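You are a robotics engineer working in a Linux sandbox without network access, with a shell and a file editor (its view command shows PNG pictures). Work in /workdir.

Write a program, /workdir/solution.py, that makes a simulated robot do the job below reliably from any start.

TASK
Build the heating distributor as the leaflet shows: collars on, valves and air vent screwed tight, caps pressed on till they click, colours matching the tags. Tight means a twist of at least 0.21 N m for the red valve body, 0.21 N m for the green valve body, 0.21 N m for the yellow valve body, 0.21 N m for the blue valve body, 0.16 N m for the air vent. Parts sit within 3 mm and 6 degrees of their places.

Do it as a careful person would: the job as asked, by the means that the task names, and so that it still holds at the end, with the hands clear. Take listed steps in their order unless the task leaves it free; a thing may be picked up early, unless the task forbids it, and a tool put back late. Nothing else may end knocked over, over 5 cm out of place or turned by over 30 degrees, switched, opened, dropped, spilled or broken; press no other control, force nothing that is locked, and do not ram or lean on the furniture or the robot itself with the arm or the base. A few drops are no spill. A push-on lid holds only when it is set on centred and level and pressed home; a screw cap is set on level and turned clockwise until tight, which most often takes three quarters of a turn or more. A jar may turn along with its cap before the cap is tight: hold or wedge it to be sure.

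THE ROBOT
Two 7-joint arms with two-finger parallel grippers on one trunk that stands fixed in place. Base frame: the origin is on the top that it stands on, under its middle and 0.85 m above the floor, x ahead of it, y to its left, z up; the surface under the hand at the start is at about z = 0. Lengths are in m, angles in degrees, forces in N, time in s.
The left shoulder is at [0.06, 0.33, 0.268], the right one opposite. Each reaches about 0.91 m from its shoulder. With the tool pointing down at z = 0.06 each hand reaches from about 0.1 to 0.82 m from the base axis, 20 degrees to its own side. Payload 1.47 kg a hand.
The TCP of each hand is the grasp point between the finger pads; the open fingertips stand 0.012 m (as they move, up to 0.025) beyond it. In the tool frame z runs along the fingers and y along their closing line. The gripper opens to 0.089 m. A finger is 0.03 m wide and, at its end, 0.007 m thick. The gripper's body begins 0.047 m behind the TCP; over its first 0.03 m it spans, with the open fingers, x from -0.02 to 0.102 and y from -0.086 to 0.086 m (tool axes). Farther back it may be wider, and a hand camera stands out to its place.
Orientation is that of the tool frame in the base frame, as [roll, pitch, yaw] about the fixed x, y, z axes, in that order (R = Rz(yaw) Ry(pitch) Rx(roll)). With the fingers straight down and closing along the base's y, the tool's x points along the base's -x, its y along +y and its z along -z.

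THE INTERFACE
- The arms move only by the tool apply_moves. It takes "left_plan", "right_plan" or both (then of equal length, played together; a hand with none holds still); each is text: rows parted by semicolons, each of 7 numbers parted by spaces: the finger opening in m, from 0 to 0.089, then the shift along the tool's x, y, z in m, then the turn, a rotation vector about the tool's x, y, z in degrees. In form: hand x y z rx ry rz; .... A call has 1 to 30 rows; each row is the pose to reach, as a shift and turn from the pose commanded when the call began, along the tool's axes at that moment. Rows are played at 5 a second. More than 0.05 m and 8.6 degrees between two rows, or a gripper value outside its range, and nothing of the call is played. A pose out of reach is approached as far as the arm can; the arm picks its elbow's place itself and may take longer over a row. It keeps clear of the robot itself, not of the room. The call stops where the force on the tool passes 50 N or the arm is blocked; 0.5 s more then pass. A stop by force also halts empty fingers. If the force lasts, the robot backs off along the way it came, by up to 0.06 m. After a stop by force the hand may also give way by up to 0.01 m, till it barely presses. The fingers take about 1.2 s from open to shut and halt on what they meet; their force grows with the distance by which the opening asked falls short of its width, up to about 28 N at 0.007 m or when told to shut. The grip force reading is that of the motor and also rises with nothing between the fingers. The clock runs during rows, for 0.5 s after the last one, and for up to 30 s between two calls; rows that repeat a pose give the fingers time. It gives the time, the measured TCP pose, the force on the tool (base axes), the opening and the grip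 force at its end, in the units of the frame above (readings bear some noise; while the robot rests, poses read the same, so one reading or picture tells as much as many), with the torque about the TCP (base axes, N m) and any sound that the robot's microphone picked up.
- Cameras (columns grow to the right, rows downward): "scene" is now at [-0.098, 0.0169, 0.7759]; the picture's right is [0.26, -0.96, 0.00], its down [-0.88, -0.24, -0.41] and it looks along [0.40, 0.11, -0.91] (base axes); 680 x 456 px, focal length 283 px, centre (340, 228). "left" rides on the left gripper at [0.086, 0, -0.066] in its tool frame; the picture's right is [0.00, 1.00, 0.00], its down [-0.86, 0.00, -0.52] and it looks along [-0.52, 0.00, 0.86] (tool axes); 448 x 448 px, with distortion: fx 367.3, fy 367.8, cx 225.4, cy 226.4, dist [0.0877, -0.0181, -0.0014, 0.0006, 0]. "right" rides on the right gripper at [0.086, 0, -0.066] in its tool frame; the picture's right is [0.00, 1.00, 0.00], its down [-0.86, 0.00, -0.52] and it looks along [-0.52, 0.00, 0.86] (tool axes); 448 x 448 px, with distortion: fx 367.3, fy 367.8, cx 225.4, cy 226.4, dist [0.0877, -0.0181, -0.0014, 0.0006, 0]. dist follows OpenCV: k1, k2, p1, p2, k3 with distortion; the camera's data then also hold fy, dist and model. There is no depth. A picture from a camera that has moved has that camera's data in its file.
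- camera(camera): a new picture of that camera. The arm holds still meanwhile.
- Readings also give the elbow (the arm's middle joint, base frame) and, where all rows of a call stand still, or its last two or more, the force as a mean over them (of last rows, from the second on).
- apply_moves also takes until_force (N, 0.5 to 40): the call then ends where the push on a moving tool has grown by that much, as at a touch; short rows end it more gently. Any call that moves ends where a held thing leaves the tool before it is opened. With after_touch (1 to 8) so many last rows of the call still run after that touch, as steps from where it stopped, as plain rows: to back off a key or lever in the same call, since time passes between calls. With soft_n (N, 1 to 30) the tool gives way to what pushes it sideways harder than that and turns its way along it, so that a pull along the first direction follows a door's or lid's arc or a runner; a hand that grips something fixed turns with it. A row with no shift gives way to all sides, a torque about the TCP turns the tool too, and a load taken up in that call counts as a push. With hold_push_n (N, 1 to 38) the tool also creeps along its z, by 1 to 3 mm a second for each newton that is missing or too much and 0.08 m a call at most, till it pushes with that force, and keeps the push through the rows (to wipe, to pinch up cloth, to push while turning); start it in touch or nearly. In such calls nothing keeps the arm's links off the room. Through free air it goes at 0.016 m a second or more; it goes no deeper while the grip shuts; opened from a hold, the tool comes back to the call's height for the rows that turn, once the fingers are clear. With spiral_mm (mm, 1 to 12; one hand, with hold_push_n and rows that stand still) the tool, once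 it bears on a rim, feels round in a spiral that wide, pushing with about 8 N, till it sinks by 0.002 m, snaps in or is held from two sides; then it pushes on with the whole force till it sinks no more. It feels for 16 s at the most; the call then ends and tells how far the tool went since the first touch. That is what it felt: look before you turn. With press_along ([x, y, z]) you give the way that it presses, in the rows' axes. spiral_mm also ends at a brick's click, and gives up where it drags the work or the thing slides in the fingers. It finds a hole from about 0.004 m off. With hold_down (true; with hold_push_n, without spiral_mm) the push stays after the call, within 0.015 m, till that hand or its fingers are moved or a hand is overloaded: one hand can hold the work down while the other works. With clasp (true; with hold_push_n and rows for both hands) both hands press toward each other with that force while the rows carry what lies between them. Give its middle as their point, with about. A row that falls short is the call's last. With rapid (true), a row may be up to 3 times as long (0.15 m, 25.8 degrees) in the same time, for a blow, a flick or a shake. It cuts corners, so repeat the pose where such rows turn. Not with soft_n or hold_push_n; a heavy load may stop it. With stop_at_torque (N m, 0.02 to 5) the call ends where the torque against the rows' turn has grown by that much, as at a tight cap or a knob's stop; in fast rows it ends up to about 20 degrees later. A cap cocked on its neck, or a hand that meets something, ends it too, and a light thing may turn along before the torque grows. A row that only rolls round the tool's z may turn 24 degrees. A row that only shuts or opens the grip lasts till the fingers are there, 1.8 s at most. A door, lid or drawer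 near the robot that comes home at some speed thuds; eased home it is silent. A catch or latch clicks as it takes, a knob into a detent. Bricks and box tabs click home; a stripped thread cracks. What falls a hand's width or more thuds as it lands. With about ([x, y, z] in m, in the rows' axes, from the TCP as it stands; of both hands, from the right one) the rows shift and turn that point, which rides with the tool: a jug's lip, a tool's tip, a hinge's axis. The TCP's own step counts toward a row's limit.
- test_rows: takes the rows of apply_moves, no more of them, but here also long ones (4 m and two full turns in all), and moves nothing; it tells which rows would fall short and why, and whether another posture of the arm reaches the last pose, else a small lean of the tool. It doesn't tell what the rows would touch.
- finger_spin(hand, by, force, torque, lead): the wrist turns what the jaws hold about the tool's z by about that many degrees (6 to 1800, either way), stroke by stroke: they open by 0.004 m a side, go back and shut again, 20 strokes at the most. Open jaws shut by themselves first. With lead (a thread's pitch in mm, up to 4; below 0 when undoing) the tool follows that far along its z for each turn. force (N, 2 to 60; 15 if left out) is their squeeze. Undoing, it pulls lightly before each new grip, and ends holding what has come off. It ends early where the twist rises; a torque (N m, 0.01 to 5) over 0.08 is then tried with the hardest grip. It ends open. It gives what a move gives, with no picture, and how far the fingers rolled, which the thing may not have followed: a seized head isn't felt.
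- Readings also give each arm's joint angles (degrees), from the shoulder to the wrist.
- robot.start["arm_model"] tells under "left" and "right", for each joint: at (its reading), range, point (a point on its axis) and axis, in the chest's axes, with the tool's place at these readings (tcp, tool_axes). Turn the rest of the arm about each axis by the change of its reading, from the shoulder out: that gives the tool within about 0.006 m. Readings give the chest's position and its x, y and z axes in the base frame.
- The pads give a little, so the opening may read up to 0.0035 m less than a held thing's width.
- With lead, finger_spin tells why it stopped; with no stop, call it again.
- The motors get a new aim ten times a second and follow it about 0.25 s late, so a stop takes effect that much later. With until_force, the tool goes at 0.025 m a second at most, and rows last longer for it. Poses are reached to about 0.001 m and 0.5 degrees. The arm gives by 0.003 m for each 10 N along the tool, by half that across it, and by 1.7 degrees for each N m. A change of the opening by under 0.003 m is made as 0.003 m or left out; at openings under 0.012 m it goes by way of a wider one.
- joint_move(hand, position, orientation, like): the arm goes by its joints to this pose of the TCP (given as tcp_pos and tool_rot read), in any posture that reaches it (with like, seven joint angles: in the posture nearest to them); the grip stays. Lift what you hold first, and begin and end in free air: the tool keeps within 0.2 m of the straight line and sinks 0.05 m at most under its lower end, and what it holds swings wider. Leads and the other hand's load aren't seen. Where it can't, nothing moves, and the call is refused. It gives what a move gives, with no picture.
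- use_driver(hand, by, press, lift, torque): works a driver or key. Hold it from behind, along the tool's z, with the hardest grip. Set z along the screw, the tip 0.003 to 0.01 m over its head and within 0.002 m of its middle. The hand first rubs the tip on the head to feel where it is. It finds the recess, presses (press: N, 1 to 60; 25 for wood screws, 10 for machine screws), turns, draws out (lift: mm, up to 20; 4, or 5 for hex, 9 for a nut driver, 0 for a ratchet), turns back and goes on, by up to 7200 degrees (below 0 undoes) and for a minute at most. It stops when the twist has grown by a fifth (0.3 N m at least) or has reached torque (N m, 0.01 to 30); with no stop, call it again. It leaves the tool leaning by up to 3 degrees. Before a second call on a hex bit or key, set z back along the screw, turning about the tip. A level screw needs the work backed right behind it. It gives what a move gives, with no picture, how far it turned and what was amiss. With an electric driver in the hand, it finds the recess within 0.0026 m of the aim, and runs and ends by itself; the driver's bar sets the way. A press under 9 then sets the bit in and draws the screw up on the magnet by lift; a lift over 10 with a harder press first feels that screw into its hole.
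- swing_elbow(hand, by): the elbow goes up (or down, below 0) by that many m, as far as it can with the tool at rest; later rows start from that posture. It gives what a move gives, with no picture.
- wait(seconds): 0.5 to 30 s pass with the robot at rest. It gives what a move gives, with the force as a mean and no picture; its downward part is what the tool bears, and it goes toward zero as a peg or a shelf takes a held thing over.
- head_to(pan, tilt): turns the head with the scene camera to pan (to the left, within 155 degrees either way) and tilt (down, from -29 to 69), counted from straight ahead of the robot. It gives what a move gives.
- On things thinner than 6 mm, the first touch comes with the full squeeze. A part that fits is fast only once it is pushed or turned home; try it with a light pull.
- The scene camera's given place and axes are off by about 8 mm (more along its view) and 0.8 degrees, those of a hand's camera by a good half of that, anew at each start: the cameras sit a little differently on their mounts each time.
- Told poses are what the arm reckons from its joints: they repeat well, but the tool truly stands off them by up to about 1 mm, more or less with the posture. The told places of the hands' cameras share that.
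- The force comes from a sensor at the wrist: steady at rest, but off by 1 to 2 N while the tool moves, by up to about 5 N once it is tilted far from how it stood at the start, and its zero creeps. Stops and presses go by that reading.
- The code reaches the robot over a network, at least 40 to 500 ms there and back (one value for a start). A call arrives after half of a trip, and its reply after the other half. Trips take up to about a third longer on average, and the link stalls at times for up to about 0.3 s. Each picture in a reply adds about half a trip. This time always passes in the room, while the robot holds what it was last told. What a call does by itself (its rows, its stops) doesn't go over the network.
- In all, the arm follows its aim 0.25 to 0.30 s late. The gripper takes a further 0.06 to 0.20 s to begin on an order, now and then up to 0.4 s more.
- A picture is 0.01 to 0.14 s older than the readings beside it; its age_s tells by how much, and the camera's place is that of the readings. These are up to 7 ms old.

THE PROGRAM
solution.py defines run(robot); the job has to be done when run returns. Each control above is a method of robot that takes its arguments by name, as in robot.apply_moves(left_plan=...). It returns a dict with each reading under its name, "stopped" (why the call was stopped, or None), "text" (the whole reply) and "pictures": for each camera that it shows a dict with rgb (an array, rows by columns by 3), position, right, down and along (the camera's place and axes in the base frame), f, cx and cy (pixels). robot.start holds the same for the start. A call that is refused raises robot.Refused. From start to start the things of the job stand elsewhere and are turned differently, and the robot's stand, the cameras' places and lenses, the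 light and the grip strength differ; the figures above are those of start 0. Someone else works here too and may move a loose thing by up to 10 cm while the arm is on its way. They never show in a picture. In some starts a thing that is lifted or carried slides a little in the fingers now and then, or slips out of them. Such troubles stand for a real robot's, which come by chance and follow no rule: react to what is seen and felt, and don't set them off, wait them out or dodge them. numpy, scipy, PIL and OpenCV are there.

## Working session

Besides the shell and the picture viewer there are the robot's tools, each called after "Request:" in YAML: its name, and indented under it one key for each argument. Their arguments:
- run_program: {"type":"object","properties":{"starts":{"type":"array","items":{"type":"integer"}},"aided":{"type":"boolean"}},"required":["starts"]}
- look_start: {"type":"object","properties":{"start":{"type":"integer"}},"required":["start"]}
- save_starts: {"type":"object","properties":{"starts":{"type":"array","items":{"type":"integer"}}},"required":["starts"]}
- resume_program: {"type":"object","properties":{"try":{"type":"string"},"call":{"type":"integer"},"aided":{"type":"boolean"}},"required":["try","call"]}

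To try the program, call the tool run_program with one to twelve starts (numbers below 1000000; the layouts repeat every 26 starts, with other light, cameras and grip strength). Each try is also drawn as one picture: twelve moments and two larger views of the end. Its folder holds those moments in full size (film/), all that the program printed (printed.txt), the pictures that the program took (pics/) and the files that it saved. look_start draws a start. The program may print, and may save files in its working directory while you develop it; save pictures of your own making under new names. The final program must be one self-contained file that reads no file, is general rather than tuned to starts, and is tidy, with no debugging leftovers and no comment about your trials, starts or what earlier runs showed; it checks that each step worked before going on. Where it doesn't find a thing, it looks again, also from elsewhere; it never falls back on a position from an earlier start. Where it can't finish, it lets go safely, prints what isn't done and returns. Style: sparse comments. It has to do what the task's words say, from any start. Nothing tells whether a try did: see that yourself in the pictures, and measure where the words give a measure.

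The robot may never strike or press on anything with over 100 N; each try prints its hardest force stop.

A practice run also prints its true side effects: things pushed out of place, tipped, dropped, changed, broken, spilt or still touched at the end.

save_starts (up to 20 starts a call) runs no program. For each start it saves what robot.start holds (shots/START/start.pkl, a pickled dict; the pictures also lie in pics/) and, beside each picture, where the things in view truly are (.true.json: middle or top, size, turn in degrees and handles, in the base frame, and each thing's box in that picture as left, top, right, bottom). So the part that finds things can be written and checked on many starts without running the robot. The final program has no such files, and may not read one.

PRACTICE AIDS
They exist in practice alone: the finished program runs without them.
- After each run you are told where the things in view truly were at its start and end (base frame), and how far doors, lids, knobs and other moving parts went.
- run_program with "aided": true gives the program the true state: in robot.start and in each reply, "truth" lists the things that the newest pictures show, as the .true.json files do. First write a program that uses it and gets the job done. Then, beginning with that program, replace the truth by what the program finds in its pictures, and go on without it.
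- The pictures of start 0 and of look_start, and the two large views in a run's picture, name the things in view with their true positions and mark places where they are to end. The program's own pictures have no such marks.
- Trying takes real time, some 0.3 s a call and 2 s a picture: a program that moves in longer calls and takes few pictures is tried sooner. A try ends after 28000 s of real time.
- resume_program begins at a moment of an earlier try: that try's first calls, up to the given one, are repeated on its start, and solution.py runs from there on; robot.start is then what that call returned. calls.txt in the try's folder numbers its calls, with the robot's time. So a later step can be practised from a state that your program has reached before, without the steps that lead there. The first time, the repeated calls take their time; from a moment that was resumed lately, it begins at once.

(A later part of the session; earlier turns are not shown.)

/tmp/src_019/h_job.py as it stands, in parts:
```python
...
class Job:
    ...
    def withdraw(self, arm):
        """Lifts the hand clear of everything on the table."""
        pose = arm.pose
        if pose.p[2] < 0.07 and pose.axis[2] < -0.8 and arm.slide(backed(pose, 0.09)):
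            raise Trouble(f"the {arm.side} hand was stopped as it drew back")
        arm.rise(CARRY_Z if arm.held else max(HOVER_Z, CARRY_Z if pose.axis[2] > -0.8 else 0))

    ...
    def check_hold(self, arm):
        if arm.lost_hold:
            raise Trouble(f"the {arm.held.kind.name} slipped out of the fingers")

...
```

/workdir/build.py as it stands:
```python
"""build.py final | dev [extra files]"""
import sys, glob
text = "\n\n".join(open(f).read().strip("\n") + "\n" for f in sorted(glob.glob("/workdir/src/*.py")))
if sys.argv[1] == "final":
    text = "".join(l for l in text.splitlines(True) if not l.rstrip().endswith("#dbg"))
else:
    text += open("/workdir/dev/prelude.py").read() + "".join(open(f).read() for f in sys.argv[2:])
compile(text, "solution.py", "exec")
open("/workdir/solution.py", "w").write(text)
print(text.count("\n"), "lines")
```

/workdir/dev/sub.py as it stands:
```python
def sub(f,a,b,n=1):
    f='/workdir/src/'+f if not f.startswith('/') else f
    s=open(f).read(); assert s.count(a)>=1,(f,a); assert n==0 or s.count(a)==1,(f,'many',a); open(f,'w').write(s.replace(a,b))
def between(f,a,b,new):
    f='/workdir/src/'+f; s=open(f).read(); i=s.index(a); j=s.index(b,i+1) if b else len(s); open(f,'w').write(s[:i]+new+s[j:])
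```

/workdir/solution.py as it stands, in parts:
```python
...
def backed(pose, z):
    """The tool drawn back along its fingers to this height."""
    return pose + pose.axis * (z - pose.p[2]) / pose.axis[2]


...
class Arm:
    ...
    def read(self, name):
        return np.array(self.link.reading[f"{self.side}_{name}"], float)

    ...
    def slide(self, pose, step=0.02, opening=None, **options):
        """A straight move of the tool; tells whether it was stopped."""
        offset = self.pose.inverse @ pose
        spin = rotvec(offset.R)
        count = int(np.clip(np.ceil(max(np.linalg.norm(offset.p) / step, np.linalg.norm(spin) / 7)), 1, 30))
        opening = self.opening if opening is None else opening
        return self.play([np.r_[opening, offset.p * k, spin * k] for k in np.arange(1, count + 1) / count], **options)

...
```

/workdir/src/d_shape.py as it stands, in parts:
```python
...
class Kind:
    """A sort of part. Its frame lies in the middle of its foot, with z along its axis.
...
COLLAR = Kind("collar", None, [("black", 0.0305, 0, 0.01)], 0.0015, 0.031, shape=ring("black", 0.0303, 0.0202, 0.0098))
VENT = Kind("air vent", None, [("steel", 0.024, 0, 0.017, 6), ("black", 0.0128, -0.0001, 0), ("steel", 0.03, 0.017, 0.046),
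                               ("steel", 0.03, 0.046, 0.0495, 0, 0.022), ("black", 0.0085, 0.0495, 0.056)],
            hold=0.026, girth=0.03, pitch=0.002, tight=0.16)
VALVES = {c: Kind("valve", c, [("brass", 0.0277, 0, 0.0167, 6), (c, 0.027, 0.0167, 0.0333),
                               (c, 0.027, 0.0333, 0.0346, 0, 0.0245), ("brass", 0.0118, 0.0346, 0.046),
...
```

```bash
cd /workdir; cat src/f_find.py; cat dev/t_cover.py | head -60
```

```text
# ---------------------------------------------------------------- finding things

WORK_X, WORK_Y, FARTHEST_X = (0.0, 0.41), (-0.85, 1.0), 0.47
TRAY_HALF, TRAY_FLOOR, TRAY_RIM = vec(0.145, 0.09), 0.004, 0.012


def tray_rims():
    (x, y), rims = TRAY_HALF, []
    for side in (-1, 1):
        rims += [(vec(-x + 0.008, side * (y - 0.002) - 0.002, 0), vec(x - 0.008, side * (y - 0.002) + 0.002, TRAY_RIM)),
                 (vec(side * (x - 0.002) - 0.002, -y + 0.008, 0), vec(side * (x - 0.002) + 0.002, y - 0.008, TRAY_RIM))]
    return rims


TRAY = Shape([slab("tray", *rim) for rim in tray_rims()])


def within_reach(point):
    return WORK_X[0] < point[0] < FARTHEST_X


def on_table(x, y, yaw):
    return Pose((x, y, 0), turn(Z, yaw))


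def fit_flat(shape, views, pose, blurs, spread=(0.008, 0.008, 3)):
    """The pose, shifted and turned on the table to fit the views."""
    x = fit(shape, views, lambda x: [v.pose.inverse @ pose @ on_table(*x) for v in views], spread, blurs)
    return pose @ on_table(*x)


def support(shape, views, pose):
    """How well the views bear out the shape at about this pose; each camera may sit off its told place."""
    def place(x):
        return pose @ Pose(x[:3], turn(Z, x[3]))

    scores = []
    for view in views:
        x = fit(shape, [view], lambda x: [view.pose.inverse @ place(x)], (0.008, 0.008, 0.008, 1.5), (6, 4, 3, 2, 1.2))
        scores.append(agreement(shape, view, place(x)))
    weights = [view.shows(view.project(pose(shape.points))).mean() ** 2 for view in views]
    return np.dot(scores, weights) / max(sum(weights), 0.4)


class Plan:
    """The work area as a map, laid together from several views."""

    STEP = 0.003

    def __init__(self, z):
        xs, ys = (np.arange(low - 0.17, high + 0.2, self.STEP) for low, high in (WORK_X, WORK_Y))
        self.grid = np.dstack([*np.meshgrid(xs, ys), np.full((len(ys), len(xs)), z)])

    def lay(self, views, layer):
        total, count = 0, 1e-3
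        for view in views:
            uv = view.project(self.grid)
            seen = np.float32(view.shows(uv))[..., None]
            total, count = total + layer(view, uv) * seen, count + seen
        return np.float32(total / count)

    def matches(self, layers, template, yaws, most):
        """The best places of a template, which is drawn for each yaw about its own middle."""
        found = []
        for yaw in yaws:
            drawn = template(yaw)
            score = cv2.matchTemplate(layers, drawn, cv2.TM_CCORR)
            for u, v in peaks(score, 0.04 / self.STEP, 0, most):
                middle = self.grid[int(v) + len(drawn) // 2, int(u) + len(drawn) // 2]
                found.append((score[int(v), int(u)], on_table(*middle[:2], yaw)))
        return [pose for _, pose in sorted(found, key=lambda entry: -entry[0])]


def distinct(poses, most, apart, degrees):
    kept = []
    for pose in poses:
        if all(flat_distance(pose.p, k.p) > apart or turn_between(pose, k) > degrees for k in kept):
            kept.append(pose)
            if len(kept) == most:
                break
    return kept


def viewing(views, point, margin=230):
    return [v for v in views if np.abs(v.project(point) - v.centre).max() < margin]


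def find_bar(shape, views):
    """The bar's likeliest pose in these views, and how well it fits."""
    plan, size = Plan(TUBE_Z), 113

    def layer(view, uv):
        paints = view.paints
        tags = np.max([paints[colour] for colour in ("red", "green", "blue")], 0)
        return sample(cv2.GaussianBlur(np.dstack([paints["brass"] - 0.35, tags - 0.15]), (0, 0), 1.5), uv)

    def template(yaw):
        corner, masks = stencil(shape.solid, on_table(0, 0, yaw), lambda p: p[:, :2] / plan.STEP + size // 2)
        tags = sum(mask for paint, mask in masks.items() if paint in COLOURS)
        brass, tags, whole = (window(mask, -corner, (size, size))
                              for mask in (masks["brass"], tags, sum(masks.values())))
        around = cv2.dilate(whole, np.ones((11, 11))) - whole
        return np.dstack([brass - around * brass.sum() / around.sum(), 2 * tags])

    best = (None, 0)
    for pose in distinct(plan.matches(plan.lay(views, layer), template, range(0, 360, 5), 2), 5, 0.03, 25):
        near = viewing(views, pose.p, 300)
        if near:
            pose = fit_flat(shape, near, pose, (9, 6, 4, 3, 2, 1.5), (0.015, 0.015, 5))
            best = max(best, (pose, support(shape, near, pose)), key=lambda entry: entry[1])
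    return best


def find_trays(views):
    plan, size = Plan(0.008), 121

    def layer(view, uv):
        picture = View(dict(rgb=sample(cv2.GaussianBlur(view.rgb, (0, 0), 1), uv), position=np.zeros(3),
                            right=X, down=Y, along=Z, f=1, cx=0, cy=0), None)
        return picture.edges / (1 + np.linalg.norm(picture.edges, axis=2, keepdims=True))

    def template(yaw):
        drawn, R = np.zeros((size, size, 2), np.float32), turn(Z, yaw)[:2, :2]
        corners = (vec((1, 1), (-1, 1), (-1, -1), (1, -1)) * (TRAY_HALF - 0.002)) @ R.T / plan.STEP + size // 2
        for a, b in zip(corners, np.roll(corners, 1, 0)):
            double = np.radians(2 * bearing(b - a) + 180)
            cv2.line(drawn, np.int32(a * 16), np.int32(b * 16), (np.cos(double), np.sin(double)), 2, shift=4)
        return cv2.GaussianBlur(drawn, (0, 0), 0.8)

    trays = []
    for pose in distinct(plan.matches(plan.lay(views, layer), template, range(0, 180, 3), 3), 5, 0.12, 360):
        near = viewing(views, pose.p, 300)
        if near:
            pose = fit_flat(TRAY, near, pose, (4, 3, 2, 1.5, 1.2))
            trays.append((support(TRAY, near, pose), pose))
    return sorted(trays, key=lambda entry: -entry[0])


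def resting(kind):
    """The ways a part can rest with its middle over the origin, each with the yaws that look different."""
    middle = Pose((0, 0, -kind.height / 2))
    ways = [(Pose(), [0])]
    if kind.mouth:
        ways.append((kind.end_for_end, [0]))
    if kind is not COLLAR:
        ways.append((Pose((0, 0, kind.width / 2), turn(Y, 90)) @ middle, range(0, 360, 15)))
    return ways


class Part:
    def __init__(self, kind, pose, merit=0.0):
        self.kind, self.pose, self.merit = kind, pose, merit
        self.failed, self.handled, self.snags = [], 0, 0

    @property
    def middle(self):
        return self.pose((0, 0, self.kind.height / 2))

    def balls(self, radius):
        end = min(0.013, self.kind.height / 2)
        return moved_balls(self.pose, vec(*((0, 0, z, radius) for z in np.linspace(end, self.kind.height - end, 3))))

    def solids(self):
        return [cylinder(width / (1.8 if more[:1] == [6] else 2), z0, z1, self.pose)
                for _, width, z0, z1, *more in self.kind.pieces]

    def overlaps(self, other):
        return ball_gap(self.balls(0.011)[None], other.balls(0.011)[None])[0] < 0


def share(layer, corner, mask):
    return (window(layer, corner, mask.shape[::-1]) * mask).sum() / (mask.sum() + 1)


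def judge(view, kind, pose, evidence):
    """How well the picture bears out a part at this pose; above zero it is believed."""
    corner, masks = stencil(kind.shape.solid, pose, view.project)
    whole = sum(masks.values())
    if share(evidence["open"], corner, whole) < 0.85:
        return -1
    # A standing cap that is cut off looks like one that lies.
    if kind.mouth and pose.axis[2] < 0.5:
        if share(view.free, corner - 9, cv2.dilate(np.pad(whole, 9), np.ones((10, 10)))) < 0.97:
            return -1
    paints = {paint: share(evidence[paint], corner, mask) for paint, mask in masks.items()}
    merit = agreement(kind.shape, view, pose) + 0.6 * agreement(kind.tip, view, pose)
    merit += 0.4 * np.mean(list(paints.values()))
    if kind.colour:
        merit += 0.6 * min(paints[kind.colour], 0)
    if kind.mouth:
        merit += cap_faces(view, kind, pose, corner, whole)
    # Knobs and shadows along the back can pass for parts.
    merit -= 0.22 * (Part(kind, pose).middle[0] > WORK_X[1])
    return merit - {"collar": 1.1, "air vent": 0.95, "valve": 0.9, "cap": 1.35}[kind.sort]


def cap_faces(view, kind, pose, corner, whole):
    """Speaks for a cap whose mouth shows where it should, and against one with edges that are not its ribs."""
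    plain, merit = cv2.erode(whole, np.ones((3, 3)), borderValue=0), 0
    points, steps = kind.shape.outline(pose.inverse(view.pose.p))
    for a, b in zip(*(view.project(pose(points + k * steps)) - corner for k in (-0.5, 0.5))):
        cv2.line(plain, np.int32(a + 0.5), np.int32(b + 0.5), 0, 4)
    facing = unit(pose.p - view.pose.p) @ pose.axis
    if facing > 0.1:
        mouth = cv2.convexHull(np.int32(view.project(pose(kind.mouth.points)) - corner + 0.5))
        cv2.polylines(cv2.fillConvexPoly(plain, mouth, 0), [mouth], True, 0, 4)
        merit = ramp(facing, 0.1, 0.3) * 0.8 * (agreement(kind.mouth, view, pose) - 0.6)
    edges = window(view.edges, corner, whole.shape[::-1])
    strength = np.linalg.norm(edges, axis=2)
    if abs(pose.axis[2]) < 0.5:
        ribs = np.radians(2 * bearing(np.diff(view.project(pose(np.outer((0, kind.height), Z))), axis=0)[0]))
        strength, merit = (strength + edges @ np.float32([np.cos(ribs), np.sin(ribs)])) / 2, merit - 0.12
    return merit - (np.minimum(strength, 2) ** 2 * plain).sum() / (plain.sum() + 1)


def guess_poses(view, kind, spot, floor, evidence):
    """Rough poses for a part of this kind near a spot in the picture."""
    centre = view.on_plane(spot, 0.02)
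    centre[2] = floor(centre)
    reach, guesses = int(0.022 * view.scale(centre)), []
    for way, yaws in resting(kind):
        for yaw in yaws:
            pose = Pose(centre, turn(Z, yaw)) @ way
            corner, masks = stencil(kind.shape.solid, pose, view.project)
            score = sum(cv2.matchTemplate(window(evidence[paint], corner - reach, np.add(mask.shape[::-1], 2 * reach)),
                                          mask, cv2.TM_CCORR) for paint, mask in masks.items())
            _, height, _, shift = cv2.minMaxLoc(score)
            middle = Part(kind, pose).middle
            moved = view.on_plane(view.project(middle) + shift - reach, middle[2])
            moved[2] += floor(moved) - centre[2]
            guesses.append((height, pose + (moved - middle)))
    least = -0.1 * (0.03 * view.scale(centre)) ** 2
    standing = [pose for height, pose in guesses if abs(pose.axis[2]) > 0.5 and height > 2 * least]
    guesses.sort(key=lambda guess: -guess[0])
    lying = [pose for height, pose in guesses if abs(pose.axis[2]) < 0.5 and height > least]
    lying[1:1] = [pose @ kind.end_for_end for pose in lying[:1]]
    return standing + (distinct(lying, 10, 1, 25) if kind.mouth else distinct(lying, 3, 1, 40))


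def guess_vent(view, floor, visible, size):
    """Rough poses for the air vent from its black tip or bore, as its steel can be as grey as the ground."""
    grey = np.log(cv2.GaussianBlur(np.float32(view.rgb).mean(2), (0, 0), 1) + 8)
    pits = cv2.morphologyEx(grey, cv2.MORPH_BLACKHAT, np.ones((2 * size // 3,) * 2))
    (standing, _), (lying, _) = resting(VENT)
    ways = [(standing, VENT.height)]
    ways += product([on_table(0, 0, yaw) @ lying for yaw in range(0, 360, 8)], (0, VENT.height - 0.003))
    guesses = []
    for spot in peaks(cv2.GaussianBlur(pits * visible, (0, 0), size / 12), size / 2, 0.15, 6):
        level = floor(view.on_plane(spot, 0.02))
        for way, end in ways:
            pose = way + (view.on_plane(spot, way(end * Z)[2] + level) - way(end * Z))
            if within_reach(pose.p):
                guesses.append((agreement(VENT.shape, view, pose, size / 12), pose))
    poses = [pose for _, pose in sorted(guesses, key=lambda guess: -guess[0])]
    upright = [pose for pose in poses if pose.axis[2] > 0.5]
    return upright[:2] + distinct([pose for pose in poses if pose not in upright], 4, 0.01, 25)


def fit_part(view, kind, guess, evidence):
    middle, lying, parts = Part(kind, guess).middle, abs(guess.axis[2]) < 0.5, []
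    blur = view.scale(middle) * 0.002
    blurs = (max(blur, 2), max(0.7 * blur, 1.5), 1.3, 1)
    spread = (0.004, 0.004, 12 if lying else 0.1, 15 if kind.pitch else 0.1)
    for roll in (0, 30) if kind.pitch and (kind is VENT or not lying) else (0,):
        def place(x):
            return Pose(middle + (x[0], x[1], 0), turn(Z, x[2])) @ (guess + -middle) @ Pose(R=turn(Z, roll + x[3]))

        x = fit(kind.shape, [view], lambda x: [view.pose.inverse @ place(x)], spread, blurs)
        parts.append(Part(kind, place(x), judge(view, kind, place(x), evidence)))
    return max(parts, key=lambda part: part.merit)


def find_parts(view, kinds, floor, taken, known):
    """The loose parts of these kinds that show, leaving out what the prisms in taken cover."""
    visible = view.free.copy()
    for prism in taken:
        cv2.fillConvexPoly(visible, cv2.convexHull(np.int32(view.project(prism))), 0)
    visible = np.float32(cv2.erode(visible, np.ones((5, 5))))
    evidence = {paint: (2 * likeness - 1) * visible for paint, likeness in view.paints.items()} | {"open": visible}
    size = max(int(0.022 * view.scale(view.on_plane(view.centre, 0.02))), 3)
    guesses = [(part.kind, part.pose) for part in known if part.kind in kinds and viewing([view], part.middle, 200)]
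    for kind in kinds:
        paint = kind.colour or kind.pieces[0][0]
        span = int(1.35 * size) if kind is COLLAR else size
        near, wide = (cv2.blur(view.paints[paint] * visible, (n, n)) for n in (span, 4 * size))
        for spot in peaks(near - wide, 1.3 * size, 0.15, 10 if kind.colour in (None, "yellow") else 4):
            if within_reach(view.on_plane(spot, 0.02)):
                guesses += [(kind, pose) for pose in guess_poses(view, kind, spot, floor, evidence)]
    fits, parts = [fit_part(view, *guess, evidence) for guess in guesses], []
    elsewhere = [part for part in known if not viewing([view], part.middle, 200)]
    if VENT in kinds and not any(part.kind is VENT and part.merit > 0.3 for part in fits + elsewhere):
        fits += [fit_part(view, VENT, pose, evidence) for pose in guess_vent(view, floor, visible, size)]
    # The gleam along the air vent can pass for its outline.
    for part, shift in product([part for part in fits if part.kind is VENT and part.merit > -0.35], (-0.0035, 0.0035)):
        aside = unit(np.cross(part.pose.axis, view.pose.p - part.middle) * vec(1, 1, 0))
        fits.append(fit_part(view, VENT, part.pose + shift * aside, evidence))
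    for part in sorted(fits, key=lambda part: -part.merit):
        if part.merit > -0.12 and within_reach(part.middle) and not any(part.overlaps(other) for other in parts):
            parts.append(part)
    return parts
"""t_cover.py N seed: can the planner take a lone part lying anywhere in a tray?"""
exec(open('/workdir/dev/fake.py').read())
LOG=open('/dev/null','w')
runs={}
for d in sorted(glob.glob('/workdir/runs/0[23]*_start*/meta.pkl')):
    run=d.split('/')[-2]; ms=metas(run)
    if ms and ms[-1]['trays'] and ms[-1]['seats'] and ms[0]['call']<10: runs[int(run.split('start')[1])%26]=run
rng=np.random.default_rng(int(sys.argv[2])); bad=0; n=0; leaned=0
for s,run in sorted(runs.items()):
    job,r,m=job_at(run,10**6); b=job.bench; job.busy=set(job.arms)
    for a in job.arms: job.park(a)
    trays=sorted(b.trays,key=lambda t:t.p[1])
    for i in range(int(sys.argv[1])):
        kind,lying,tray=[(VENT,True,0),(VALVES['red'],True,1),(CAPS['red'],False,0),(COLLAR,False,1),(VENT,True,0),(VALVES['red'],True,1)][i%6]
        while True:
            c=trays[tray](vec(*(rng.uniform(-1,1,2)*TRAY_HALF),0)); c[2]=TRAY_FLOOR+(kind.width if lying else kind.height)/2; yaw=rng.uniform(0,360)
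            part=Part(kind,Pose(c,turn(Z,yaw)@turn(Y,90 if lying else 0))@Pose((0,0,-kind.height/2)),0.5)
            ends=trays[tray].inverse(part.pose(np.outer((0,kind.height),Z)))
            if (np.abs(ends[:,:2])<TRAY_HALF-(0.019 if not lying else 0.008)).all() and (np.abs(trays[tray].inverse(c)[:2])<TRAY_HALF-0.022).all(): break
        b.parts=[part]; fits={(a,x) for a in job.arms for x in b.seats}
        plan=job.plan([part],fits,0.0015) or job.plan([part],fits,-0.001); n+=1
        if plan: leaned+=abs(plan.grasps[plan.ways[0].index].pose.R[2,1])>0.1
        if not plan:
            bad+=1; print(s,kind.name,c.round(3),'axis',round(yaw),'in tray',trays[tray].inverse(c)[:2].round(3),'clear',len(clear_grasps(part,b.around(part,-1),-0.001)),flush=True)
print(len(runs),'layouts',bad,'of',n,'leaned',leaned,TRAY_HALF)
```

```bash
cd /workdir; export OMP_NUM_THREADS=1 OPENBLAS_NUM_THREADS=1; cat > /tmp/e1.py <<'EOF'
exec(open('/workdir/dev/sub.py').read())
sub('d_shape.py','''VENT = Kind("air vent", None, [("steel", 0.024, 0, 0.017, 6), ("black", 0.0128, -0.0001, 0), ("steel", 0.03, 0.017, 0.046),
                               ("steel", 0.03, 0.046, 0.0495, 0, 0.022), ("black", 0.0085, 0.0495, 0.056)],
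''','''VENT = Kind("air vent", None, [("steel", 0.024, 0, 0.017, 6), ("black", 0.0128, -0.0001, 0),
                               ("steel", 0.03, 0.017, 0.046), ("steel", 0.03, 0.046, 0.0495, 0, 0.022),
                               ("black", 0.0085, 0.0495, 0.056)],
''')
sub('h_job.py','''arm.slide(backed(pose, 0.09)):
            raise Trouble''','''arm.slide(backed(pose, 0.09)):
            self.check_hold(arm)
            raise Trouble''')
EOF
python3 /tmp/e1.py; python3 build.py final; awk 'length>120{print FILENAME": "FNR": "length}' solution.py
python3 - <<'EOF'
import ast,re,collections
src=open('/workdir/solution.py').read(); t=ast.parse(src)
names=collections.Counter(re.findall(r'[A-Za-z_]\w*',src))
defs=[n.name for n in ast.walk(t) if isinstance(n,(ast.FunctionDef,ast.ClassDef))]
for n in t.body:
    if isinstance(n,ast.Assign):
        defs+= [x.id for tg in n.targets for x in ast.walk(tg) if isinstance(x,ast.Name)]
print('unused',[d for d in defs if names[d]<2])
EOF
cat dev/dry.py | head -40; (time timeout 550 python3 dev/t_cover.py 24 0) 2>&1 | tail -20
```

```text
2069 lines
unused ['__matmul__', '__call__', '__add__']
"""kinematic dry run: dry.py layouts... ; no vision, no physics"""
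exec(open('/workdir/dev/fake.py').read())
import json,io
STOP_AT_TROUBLE=lambda t: False
def world(s,rng):
    T={}
    for f in glob.glob(f'/workdir/shots/{s}/pics/*.true.json'):
        d=json.load(open(f)); d=d if isinstance(d,list) else d.get('things',d)
        for t in d: T[(t['name'],tuple(t['centre']))]=t
    t=[t for t in T.values() if 'distributor' in t['name']][0]; bar=on_table(*t['centre'][:2],t['yaw']); parts=[]
    def make(k,c,yaw,lying): return Part(k,Pose(c,turn(Z,yaw)@turn(Y,90 if lying else 0))@Pose((0,0,-k.height/2)),0.5)
    for t in T.values():
        k=kind_of(t['name'])
        if k: parts.append(make(k,vec(*t['centre']),t.get('yaw',0)+90*(k is VENT)+180*rng.integers(2),bool(k.pitch) and t['centre'][2]<0.022))
    trays=[]
    for grp in (('collar','valve'),('cap','air vent')):
        P=np.array([p.middle for p in parts if p.kind.sort in grp]); best=None
        for yaw in range(80,101,2):
            L=P@turn(Z,yaw); half=(L.max(0)-L.min(0))[:2]/2; slack=(TRAY_HALF-half).min()
            if best is None or slack>best[0]: best=(slack,Pose(turn(Z,yaw)@((L.max(0)+L.min(0))/2)*vec(1,1,0),turn(Z,yaw)))
        trays.append(best[1])
    for k,n in [(COLLAR,4),(VENT,1)]+[(k,1) for k in (*VALVES.values(),*CAPS.values())]:
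        while sum(p.kind is k for p in parts)<n:
            c=trays[k.sort in('cap','air vent')](vec(*(rng.uniform(-1,1,2)*(TRAY_HALF-0.035)),0)); c[2]=0.004+(k.width/2 if k.pitch else k.height/2)
            if all(flat_distance(c,p.middle)>0.05 for p in parts): parts.append(make(k,c,rng.uniform(0,360),bool(k.pitch)))
    return bar,trays,parts
def dry(s,seed=0,change=None):
    rng=np.random.default_rng(seed); r=FakeRobot(s); job=Job(r); b=job.bench; bar,trays,parts=world(s,rng)
    tags=[COLOURS[i] for i in rng.permutation(4)]
    class V:
        def block(self,x): pass
    for a in job.arms: a.look=lambda:V()
    def stock():
        job.sweep(0.27,(-0.5,-0.28,-0.06,0.14,0.36,0.58,0.78)); b.bar,b.trays,b.tags=bar,trays,tags
        for arm in job.nearest(job.nearest(b.bar.p)[0].chain.shoulder*-1):
            if flat_distance(arm.chain.shoulder,b.bar.p)<0.66:
                side=np.sign(arm.chain.shoulder[1]); out=bearing(b.bar.p-arm.chain.shoulder); n=0
                for h,d,dip in ((-75,0.27,75),(-15,0.23,58),(45,0.23,60),(105,0.27,80),(160,0.27,70),(15,0.32,85)):
                    if n<4: n+=bool(job.peer(arm,b.bar.p+TUBE_Z*Z,d,dip,out+side*h+vec(-15,0,15)))
                arm.mount.measured=n>=3
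25 layouts 0 of 600 leaned 61 [0.145 0.09 ]

real	2m18.725s
user	2m13.146s
sys	0m5.406s
```

```bash
cd /workdir; cp solution.py /tmp/final_2.py; rm -rf /tmp/src_final_2; cp -r src /tmp/src_final_2; python3 -c "
import random
r=random.SystemRandom(); s=[r.randrange(1000,1000000) for _ in range(12)]; print(s,[x%26 for x in s])"; df -h /workdir | tail -1
```

```text
[352749, 694003, 279785, 413523, 893861, 92189, 97952, 971990, 91904, 801707, 449745, 37952] [7, 11, 25, 19, 7, 19, 10, 6, 20, 23, 23, 18]
/dev/vda        252G  1.9G   80G   3% /
```

Request:
run_program:
  starts: [352749,694003,279785,413523,893861,92189,97952,971990,91904,801707,449745,37952]
  aided: false

```text
start 352749: the program ran to its end; ended at 1141 s after 607 calls; force stops 0; side effects: none; picture: runs/036_start352749/film.png
truly, at the start (base frame, m): distributor bar middle [0.248, 0.022, 0.044], turned -32.0 degrees; seal collar middle [0.241, 0.482, 0.009], turned 7.0 degrees; seal collar middle [0.251, 0.434, 0.009], turned -91.0 degrees; seal collar middle [0.25, 0.367, 0.009], turned -91.0 degrees; seal collar middle [0.249, 0.3, 0.009], turned -91.0 degrees; red valve body middle [0.327, 0.354, 0.018], turned 135.0 degrees; red valve cap middle [0.285, -0.183, 0.017], turned -116.0 degrees; green valve body middle [0.344, 0.399, 0.018], turned -106.0 degrees; green valve cap middle [0.27, -0.259, 0.017], turned -143.0 degrees; yellow valve body middle [0.25, 0.526, 0.018], turned 86.0 degrees; yellow valve cap middle [0.205, -0.245, 0.017], turned -25.0 degrees; blue valve body middle [0.297, 0.407, 0.018], turned 90.0 degrees; blue valve cap middle [0.29, -0.393, 0.017], turned 20.0 degrees; air vent middle [0.293, -0.341, 0.019], turned 108.0 degrees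; rice cooker cook button middle [0.49, 0.379, 0.075], slid to -0.0 (shut 0.0, open 0.003); canister lever middle [0.429, -0.063, 0.062], turned to 0.0 degrees (shut 0.0, open 45.0)
truly, at the end (base frame, m): distributor bar middle [0.248, 0.022, 0.044], turned -31.0 degrees; seal collar middle [0.314, -0.019, 0.071], turned -100.0 degrees; seal collar middle [0.265, 0.011, 0.071], turned 117.0 degrees; red valve body middle [0.166, 0.071, 0.099], turned -138.0 degrees; red valve cap middle [0.285, -0.183, 0.017], turned -116.0 degrees; green valve body middle [0.216, 0.041, 0.099], turned 60.0 degrees; green valve cap middle [0.27, -0.259, 0.017], turned -143.0 degrees; yellow valve body middle [0.266, 0.011, 0.099], turned 57.0 degrees; yellow valve cap middle [0.205, -0.245, 0.017], turned -25.0 degrees; blue valve body middle [0.315, -0.019, 0.105], turned 95.0 degrees; blue valve cap middle [0.29, -0.393, 0.017], turned 20.0 degrees; air vent middle [0.293, -0.341, 0.019], turned 108.0 degrees; leaflet middle [0.263, -0.67, 0.133], turned -91.0 degrees; rice cooker cancel button middle [0.49, 0.451, 0.075], slid to -0.0 (shut 0.0, open 0.003); noodle block middle [0.52, -0.53, 0.041], turned -80.0 degrees; noodle bowl middle [0.52, -0.53, 0.038], turned -161.0 degrees
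truly, parts that move: rice cooker cook button slides from 0 (shut) to 3 (open) mm: -0 at the start, -0 to -0 on the way, -0 at the end; canister lever turns from 0 (shut) to 45 (open) degrees: 0 at the start, 0 to 0 on the way, 0 at the end; rice cooker cancel button slides from 0 (shut) to 3 (open) mm: -0 at the start, -0 to -0 on the way, -0 at the end; camping stove knob turns from 0 (shut) to 150 (open) degrees: 0 at the start, 0 to 0 on the way, 0 at the end; kitchen scale tare button slides from 0 (shut) to 2 (open) mm: -0 at the start, -0 to -0 on the way, -0 at the end; rice cooker lid turns from 0 (shut) to 92 (open) degrees: -0 at the start, -0 to -0 on the way, -0 at the end
the left arm was stopped on its way; trying again
the left arm was stopped on its way; trying again
a blue valve can't be found
Not done: blue valve, air vent, red cap, green cap, yellow cap, blue cap

start 694003: the program ran to its end; ended at 1041 s after 548 calls; force stops 0; side effects: none; picture: runs/036_start694003/film.png
truly, at the start (base frame, m): distributor bar middle [0.27, -0.02, 0.044], turned -50.0 degrees; seal collar middle [0.267, 0.428, 0.009], turned 72.0 degrees; seal collar middle [0.256, 0.338, 0.009], turned -90.0 degrees; seal collar middle [0.259, 0.29, 0.009], turned 21.0 degrees; seal collar middle [0.227, 0.194, 0.009], turned 121.0 degrees; red valve body middle [0.336, 0.271, 0.028], turned -90.0 degrees; red valve cap middle [0.368, -0.515, 0.017], turned 69.0 degrees; green valve body middle [0.336, 0.405, 0.028], turned -90.0 degrees; green valve cap middle [0.271, -0.46, 0.017], turned 132.0 degrees; yellow valve body middle [0.361, 0.226, 0.018], turned 158.0 degrees; yellow valve cap middle [0.345, -0.451, 0.017], turned -32.0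 degrees; blue valve body middle [0.336, 0.338, 0.028], turned -90.0 degrees; blue valve cap middle [0.279, -0.4, 0.017], turned 96.0 degrees; air vent middle [0.333, -0.321, 0.019], turned -81.0 degrees; noodle pot middle [0.58, -0.035, 0.151], turned -90.0 degrees; canister lever middle [0.429, -0.163, 0.062], turned to 0.0 degrees (shut 0.0, open 45.0)
truly, at the end (base frame, m): distributor bar middle [0.27, -0.019, 0.044], turned -50.0 degrees; seal collar middle [0.32, -0.08, 0.071], turned 112.0 degrees; seal collar middle [0.284, -0.036, 0.071], turned 78.0 degrees; red valve body middle [0.209, 0.054, 0.099], turned -128.0 degrees; red valve cap middle [0.209, 0.054, 0.123], turned 20.0 degrees; green valve body middle [0.246, 0.01, 0.099], turned -147.0 degrees; green valve cap middle [0.246, 0.01, 0.123], turned -174.0 degrees; yellow valve body middle [0.283, -0.035, 0.099], turned 7.0 degrees; yellow valve cap middle [0.283, -0.035, 0.123], turned 23.0 degrees; blue valve body middle [0.32, -0.08, 0.099], turned -152.0 degrees; blue valve cap middle [0.32, -0.08, 0.123], turned 136.0 degrees; air vent middle [0.353, -0.12, 0.094], turned -69.0 degrees; leaflet middle [0.286, -0.786, 0.133], turned -91.0 degrees; noodle block middle [0.52, -0.63, 0.041], turned -80.0 degrees; noodle bowl middle [0.52, -0.63, 0.038], turned -161.0 degrees; small blue tray middle [0.296, -0.415, 0.006], turned -90.0 degrees
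truly, parts that move: canister lever turns from 0 (shut) to 45 (open) degrees: 0 at the start, 0 to 0 on the way, 0 at the end; camping stove knob turns from 0 (shut) to 150 (open) degrees: 0 at the start, 0 to 0 on the way, 0 at the end; rice cooker cook button slides from 0 (shut) to 3 (open) mm: -0 at the start, -0 to -0 on the way, -0 at the end; rice cooker cancel button slides from 0 (shut) to 3 (open) mm: -0 at the start, -0 to -0 on the way, -0 at the end; lid lock handle turns from 0 (shut) to 90 (open) degrees: 0 at the start, 0 to 0 on the way, 0 at the end; rice cooker lid turns from 0 (shut) to 92 (open) degrees: -0 at the start, -0 to -0 on the way, -0 at the end; kitchen scale tare button slides from 0 (shut) to 2 (open) mm: -0 at the start, -0 to -0 on the way, -0 at the end
there is no room for the fingers at the collar; trying again
The distributor is built.

start 279785: the program ran to its end; ended at 1385 s after 656 calls; force stops 0; side effects: none; picture: runs/036_start279785/film.png
truly, at the start (base frame, m): distributor bar middle [0.352, 0.1, 0.044], turned -92.0 degrees; seal collar middle [0.217, 0.56, 0.009], turned 169.0 degrees; seal collar middle [0.24, 0.427, 0.009], turned -92.0 degrees; seal collar middle [0.222, 0.348, 0.009], turned -7.0 degrees; red valve body middle [0.32, 0.424, 0.028], turned -92.0 degrees; red valve cap middle [0.297, -0.311, 0.017], turned -172.0 degrees; green valve body middle [0.32, 0.583, 0.018], turned 154.0 degrees; green valve cap middle [0.228, -0.33, 0.017], turned -6.0 degrees; yellow valve body middle [0.293, 0.35, 0.018], turned -117.0 degrees; yellow valve cap middle [0.352, -0.324, 0.017], turned 30.0 degrees; blue valve body middle [0.35, 0.489, 0.018], turned -146.0 degrees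; blue valve cap middle [0.305, -0.151, 0.017], turned 141.0 degrees; air vent middle [0.296, -0.258, 0.019], turned 170.0 degrees; canister lever middle [0.429, -0.013, 0.062], turned to 0.0 degrees (shut 0.0, open 45.0); camping stove knob middle [0.435, -0.07, 0.05], turned to 0.0 degrees (shut 0.0, open 150.0); noodle pot middle [0.58, 0.115, 0.151], turned -90.0 degrees
truly, at the end (base frame, m): distributor bar middle [0.352, 0.1, 0.044], turned -91.0 degrees; seal collar middle [0.352, 0.078, 0.071], turned -104.0 degrees; seal collar middle [0.351, 0.02, 0.071], turned -130.0 degrees; seal collar middle [0.354, 0.194, 0.071], turned -35.0 degrees; seal collar middle [0.353, 0.137, 0.071], turned 33.0 degrees; red valve body middle [0.354, 0.195, 0.099], turned -110.0 degrees; red valve cap middle [0.354, 0.195, 0.123], turned -158.0 degrees; green valve body middle [0.353, 0.137, 0.099], turned 59.0 degrees; green valve cap middle [0.353, 0.137, 0.123], turned 94.0 degrees; yellow valve body middle [0.351, 0.079, 0.099], turned -96.0 degrees; yellow valve cap middle [0.351, 0.079, 0.123], turned 133.0 degrees; blue valve body middle [0.35, 0.021, 0.099], turned 63.0 degrees; blue valve cap middle [0.35, 0.021, 0.123], turned 155.0 degrees; air vent middle [0.349, -0.031, 0.094], turned -39.0 degrees; leaflet middle [0.296, -0.632, 0.133], turned -90.0 degrees; rice cooker cancel button middle [0.49, 0.501, 0.075], slid to -0.0 (shut 0.0, open 0.003)
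truly, parts that move: canister lever turns from 0 (shut) to 45 (open) degrees: 0 at the start, 0 to 0 on the way, 0 at the end; camping stove knob turns from 0 (shut) to 150 (open) degrees: 0 at the start, 0 to 0 on the way, 0 at the end; rice cooker cancel button slides from 0 (shut) to 3 (open) mm: -0 at the start, -0 to -0 on the way, -0 at the end; rice cooker cook button slides from 0 (shut) to 3 (open) mm: -0 at the start, -0 to -0 on the way, -0 at the end; kitchen scale tare button slides from 0 (shut) to 2 (open) mm: -0 at the start, -0 to -0 on the way, -0 at the end; rice cooker lid turns from 0 (shut) to 92 (open) degrees: -0 at the start, -0 to -0 on the way, -0 at the end; canister cover turns from 0 (shut) to 88 (open) degrees: -0 at the start, -0 to -0 on the way, -0 at the end
the green cap did not go onto its place; trying again
The distributor is built.

start 413523: the program ran to its end; ended at 1272 s after 701 calls; force stops 0; side effects: none; picture: runs/036_start413523/film.png
truly, at the start (base frame, m): distributor bar middle [0.211, 0.107, 0.044], turned -177.0 degrees; seal collar middle [0.258, 0.607, 0.009], turned -56.0 degrees; seal collar middle [0.269, 0.528, 0.009], turned 127.0 degrees; seal collar middle [0.214, 0.495, 0.009], turned -155.0 degrees; red valve body middle [0.356, 0.46, 0.018], turned 37.0 degrees; red valve cap middle [0.227, -0.257, 0.017], turned 73.0 degrees; green valve body middle [0.273, 0.466, 0.018], turned 169.0 degrees; green valve cap middle [0.308, -0.232, 0.017], turned 14.0 degrees; yellow valve body middle [0.348, 0.386, 0.018], turned -81.0 degrees; yellow valve cap middle [0.227, -0.117, 0.017], turned 139.0 degrees; blue valve body middle [0.317, 0.606, 0.018], turned 143.0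 degrees; blue valve cap middle [0.337, -0.097, 0.017], turned -152.0 degrees; air vent middle [0.208, -0.171, 0.019], turned -24.0 degrees; canister lever middle [0.429, 0.037, 0.062], turned to 0.0 degrees (shut 0.0, open 45.0); noodle pot middle [0.58, 0.165, 0.151], turned -90.0 degrees; canister cover middle [0.598, -0.02, 0.083], turned to -0.0 degrees (shut 0.0, open 88.0)
truly, at the end (base frame, m): distributor bar middle [0.211, 0.105, 0.044], turned -177.0 degrees; seal collar middle [0.248, 0.107, 0.071], turned 141.0 degrees; seal collar middle [0.306, 0.11, 0.071], turned -5.0 degrees; seal collar middle [0.19, 0.103, 0.071], turned -152.0 degrees; seal collar middle [0.132, 0.1, 0.071], turned -118.0 degrees; red valve body middle [0.306, 0.111, 0.099], turned 28.0 degrees; red valve cap middle [0.306, 0.111, 0.123], turned -14.0 degrees; green valve body middle [0.248, 0.107, 0.099], turned 79.0 degrees; green valve cap middle [0.248, 0.107, 0.123], turned 17.0 degrees; yellow valve body middle [0.19, 0.104, 0.099], turned -130.0 degrees; yellow valve cap middle [0.19, 0.104, 0.123], turned 6.0 degrees; blue valve body middle [0.132, 0.101, 0.099], turned 30.0 degrees; blue valve cap middle [0.132, 0.101, 0.123], turned -164.0 degrees; air vent middle [0.08, 0.098, 0.094], turned 83.0 degrees; leaflet middle [0.296, -0.582, 0.133], turned -90.0 degrees; rice cooker cancel button middle [0.49, 0.551, 0.075], slid to -0.0 (shut 0.0, open 0.003)
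truly, parts that move: canister lever turns from 0 (shut) to 45 (open) degrees: 0 at the start, 0 to 0 on the way, 0 at the end; canister cover turns from 0 (shut) to 88 (open) degrees: -0 at the start, -0 to -0 on the way, -0 at the end; rice cooker cancel button slides from 0 (shut) to 3 (open) mm: -0 at the start, -0 to -0 on the way, -0 at the end; rice cooker cook button slides from 0 (shut) to 3 (open) mm: -0 at the start, -0 to -0 on the way, -0 at the end; kitchen scale tare button slides from 0 (shut) to 2 (open) mm: -0 at the start, -0 to -0 on the way, -0 at the end; camping stove knob turns from 0 (shut) to 150 (open) degrees: 0 at the start, 0 to 0 on the way, 0 at the end; lid lock handle turns from 0 (shut) to 90 (open) degrees: 0 at the start, 0 to 0 on the way, 0 at the end; rice cooker lid turns from 0 (shut) to 92 (open) degrees: -0 at the start, -0 to -0 on the way, -0 at the end
The distributor is built.

start 893861: the program ran to its end; ended at 1331 s after 597 calls; force stops 0; side effects: none; picture: runs/036_start893861/film.png
truly, at the start (base frame, m): distributor bar middle [0.248, 0.022, 0.044], turned -32.0 degrees; seal collar middle [0.241, 0.482, 0.009], turned 7.0 degrees; seal collar middle [0.251, 0.434, 0.009], turned -91.0 degrees; seal collar middle [0.25, 0.367, 0.009], turned -91.0 degrees; seal collar middle [0.249, 0.3, 0.009], turned -91.0 degrees; red valve body middle [0.327, 0.354, 0.018], turned 135.0 degrees; red valve cap middle [0.285, -0.183, 0.017], turned -115.0 degrees; green valve body middle [0.344, 0.399, 0.018], turned -106.0 degrees; green valve cap middle [0.27, -0.259, 0.017], turned -142.0 degrees; yellow valve body middle [0.25, 0.526, 0.018], turned 86.0 degrees; yellow valve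 cap middle [0.205, -0.245, 0.017], turned -25.0 degrees; blue valve body middle [0.297, 0.407, 0.018], turned 90.0 degrees; blue valve cap middle [0.29, -0.393, 0.017], turned 20.0 degrees; air vent middle [0.293, -0.341, 0.019], turned 108.0 degrees; noodle pot middle [0.58, 0.065, 0.151], turned -90.0 degrees; rice cooker cook button middle [0.49, 0.379, 0.075], slid to -0.0 (shut 0.0, open 0.003)
truly, at the end (base frame, m): distributor bar middle [0.247, 0.022, 0.044], turned -32.0 degrees; seal collar middle [0.314, -0.019, 0.071], turned -102.0 degrees; seal collar middle [0.265, 0.011, 0.071], turned 117.0 degrees; red valve body middle [0.167, 0.072, 0.099], turned -141.0 degrees; red valve cap middle [0.167, 0.072, 0.123], turned -103.0 degrees; green valve body middle [0.216, 0.042, 0.099], turned 58.0 degrees; green valve cap middle [0.216, 0.042, 0.123], turned -129.0 degrees; yellow valve body middle [0.265, 0.011, 0.099], turned -126.0 degrees; yellow valve cap middle [0.265, 0.011, 0.123], turned -117.0 degrees; blue valve body middle [0.315, -0.019, 0.099], turned 52.0 degrees; blue valve cap middle [0.315, -0.019, 0.123], turned 153.0 degrees; air vent middle [0.359, -0.047, 0.094], turned -8.0 degrees; leaflet middle [0.263, -0.67, 0.133], turned -91.0 degrees; rice cooker cancel button middle [0.49, 0.451, 0.075], slid to -0.0 (shut 0.0, open 0.003); noodle block middle [0.52, -0.53, 0.041], turned -80.0 degrees; noodle bowl middle [0.52, -0.53, 0.038], turned -161.0 degrees
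truly, parts that move: rice cooker cook button slides from 0 (shut) to 3 (open) mm: -0 at the start, -0 to -0 on the way, -0 at the end; rice cooker cancel button slides from 0 (shut) to 3 (open) mm: -0 at the start, -0 to -0 on the way, -0 at the end; canister cover turns from 0 (shut) to 88 (open) degrees: -0 at the start, -0 to -0 on the way, -0 at the end; kitchen scale tare button slides from 0 (shut) to 2 (open) mm: -0 at the start, -0 to -0 on the way, -0 at the end; canister lever turns from 0 (shut) to 45 (open) degrees: 0 at the start, 0 to 0 on the way, 0 at the end; camping stove knob turns from 0 (shut) to 150 (open) degrees: 0 at the start, 0 to 0 on the way, 0 at the end; rice cooker lid turns from 0 (shut) to 92 (open) degrees: -0 at the start, -0 to -0 on the way, -0 at the end
the yellow valve slipped out of the fingers; trying again
The distributor is built.

start 92189: the program ran to its end; ended at 1564 s after 747 calls; force stops 0; side effects: none; picture: runs/036_start92189/film.png
truly, at the start (base frame, m): distributor bar middle [0.211, 0.107, 0.044], turned -177.0 degrees; seal collar middle [0.258, 0.607, 0.009], turned -56.0 degrees; seal collar middle [0.269, 0.528, 0.009], turned 127.0 degrees; seal collar middle [0.214, 0.495, 0.009], turned -155.0 degrees; red valve body middle [0.356, 0.46, 0.018], turned 37.0 degrees; red valve cap middle [0.227, -0.257, 0.017], turned 73.0 degrees; green valve body middle [0.273, 0.466, 0.018], turned 169.0 degrees; green valve cap middle [0.308, -0.232, 0.017], turned 14.0 degrees; yellow valve body middle [0.348, 0.386, 0.018], turned -81.0 degrees; yellow valve cap middle [0.227, -0.117, 0.017], turned 139.0 degrees; blue valve body middle [0.317, 0.606, 0.018], turned 143.0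 degrees; blue valve cap middle [0.337, -0.097, 0.017], turned -152.0 degrees; air vent middle [0.208, -0.171, 0.019], turned -24.0 degrees; canister lever middle [0.429, 0.037, 0.062], turned to 0.0 degrees (shut 0.0, open 45.0); camping stove knob middle [0.435, -0.02, 0.05], turned to 0.0 degrees (shut 0.0, open 150.0); noodle pot middle [0.58, 0.165, 0.151], turned -90.0 degrees
truly, at the end (base frame, m): distributor bar middle [0.211, 0.11, 0.044], turned -177.0 degrees; seal collar middle [0.133, 0.106, 0.071], turned -126.0 degrees; red valve body middle [0.306, 0.115, 0.099], turned 105.0 degrees; red valve cap middle [0.306, 0.115, 0.123], turned -27.0 degrees; green valve body middle [0.248, 0.112, 0.099], turned 44.0 degrees; green valve cap middle [0.248, 0.112, 0.123], turned 10.0 degrees; yellow valve body middle [0.19, 0.109, 0.099], turned -153.0 degrees; yellow valve cap middle [0.19, 0.109, 0.123], turned 157.0 degrees; blue valve body middle [0.132, 0.106, 0.099], turned 103.0 degrees; blue valve cap middle [0.132, 0.106, 0.123], turned -149.0 degrees; air vent middle [0.08, 0.103, 0.094], turned 6.0 degrees; leaflet middle [0.296, -0.582, 0.133], turned -90.0 degrees; rice cooker cancel button middle [0.49, 0.551, 0.075], slid to -0.0 (shut 0.0, open 0.003); rice cooker cook button middle [0.49, 0.479, 0.075], slid to -0.0 (shut 0.0, open 0.003); small grey tray middle [0.281, 0.509, 0.006], turned -87.0 degrees; lid lock handle middle [0.647, 0.515, 0.248], turned to 0.0 degrees (shut 0.0, open 90.0)
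truly, parts that move: canister lever turns from 0 (shut) to 45 (open) degrees: 0 at the start, 0 to 0 on the way, 0 at the end; camping stove knob turns from 0 (shut) to 150 (open) degrees: 0 at the start, 0 to 0 on the way, 0 at the end; rice cooker cancel button slides from 0 (shut) to 3 (open) mm: -0 at the start, -0 to -0 on the way, -0 at the end; rice cooker cook button slides from 0 (shut) to 3 (open) mm: -0 at the start, -0 to -0 on the way, -0 at the end; lid lock handle turns from 0 (shut) to 90 (open) degrees: 0 at the start, 0 to 0 on the way, 0 at the end; rice cooker lid turns from 0 (shut) to 92 (open) degrees: -0 at the start, -0 to -0 on the way, -0 at the end; kitchen scale tare button slides from 0 (shut) to 2 (open) mm: -0 at the start, -0 to -0 on the way, -0 at the end; canister cover turns from 0 (shut) to 88 (open) degrees: -0 at the start, -0 to -0 on the way, -0 at the end
the air vent slipped out of the fingers; trying again
The distributor is built.

start 97952: the program ran to its end; ended at 1288 s after 619 calls; force stops 0; side effects: none; picture: runs/036_start97952/film.png
truly, at the start (base frame, m): distributor bar middle [0.235, 0.121, 0.044], turned 167.0 degrees; seal collar middle [0.214, 0.594, 0.009], turned -83.0 degrees; seal collar middle [0.222, 0.528, 0.009], turned -83.0 degrees; seal collar middle [0.238, 0.395, 0.009], turned -83.0 degrees; red valve body middle [0.34, 0.492, 0.018], turned 5.0 degrees; red valve cap middle [0.226, -0.211, 0.017], turned -36.0 degrees; green valve body middle [0.293, 0.604, 0.028], turned -83.0 degrees; green valve cap middle [0.306, -0.332, 0.017], turned -148.0 degrees; yellow valve body middle [0.287, 0.391, 0.018], turned -111.0 degrees; yellow valve cap middle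 [0.362, -0.112, 0.017], turned -177.0 degrees; blue valve body middle [0.272, 0.528, 0.018], turned 142.0 degrees; blue valve cap middle [0.355, -0.278, 0.017], turned 101.0 degrees; air vent middle [0.276, -0.15, 0.019], turned 0.0 degrees; noodle pot middle [0.58, 0.165, 0.151], turned -90.0 degrees; canister lever middle [0.429, 0.037, 0.062], turned to 0.0 degrees (shut 0.0, open 45.0); canister cover middle [0.598, -0.02, 0.083], turned to -0.0 degrees (shut 0.0, open 88.0)
truly, at the end (base frame, m): distributor bar middle [0.232, 0.122, 0.044], turned 167.0 degrees; seal collar middle [0.211, 0.126, 0.071], turned -173.0 degrees; seal collar middle [0.268, 0.113, 0.071], turned -97.0 degrees; seal collar middle [0.324, 0.1, 0.071], turned -52.0 degrees; seal collar middle [0.155, 0.14, 0.071], turned -112.0 degrees; red valve body middle [0.324, 0.1, 0.099], turned -105.0 degrees; red valve cap middle [0.324, 0.1, 0.123], turned -125.0 degrees; green valve body middle [0.268, 0.113, 0.099], turned -177.0 degrees; green valve cap middle [0.268, 0.113, 0.123], turned 95.0 degrees; yellow valve body middle [0.211, 0.127, 0.099], turned 27.0 degrees; yellow valve cap middle [0.211, 0.127, 0.123], turned -160.0 degrees; blue valve body middle [0.155, 0.14, 0.099], turned 41.0 degrees; blue valve cap middle [0.155, 0.14, 0.123], turned 87.0 degrees; air vent middle [0.104, 0.152, 0.094], turned 108.0 degrees; leaflet middle [0.296, -0.582, 0.133], turned -90.0 degrees; rice cooker cancel button middle [0.49, 0.551, 0.075], slid to -0.0 (shut 0.0, open 0.003)
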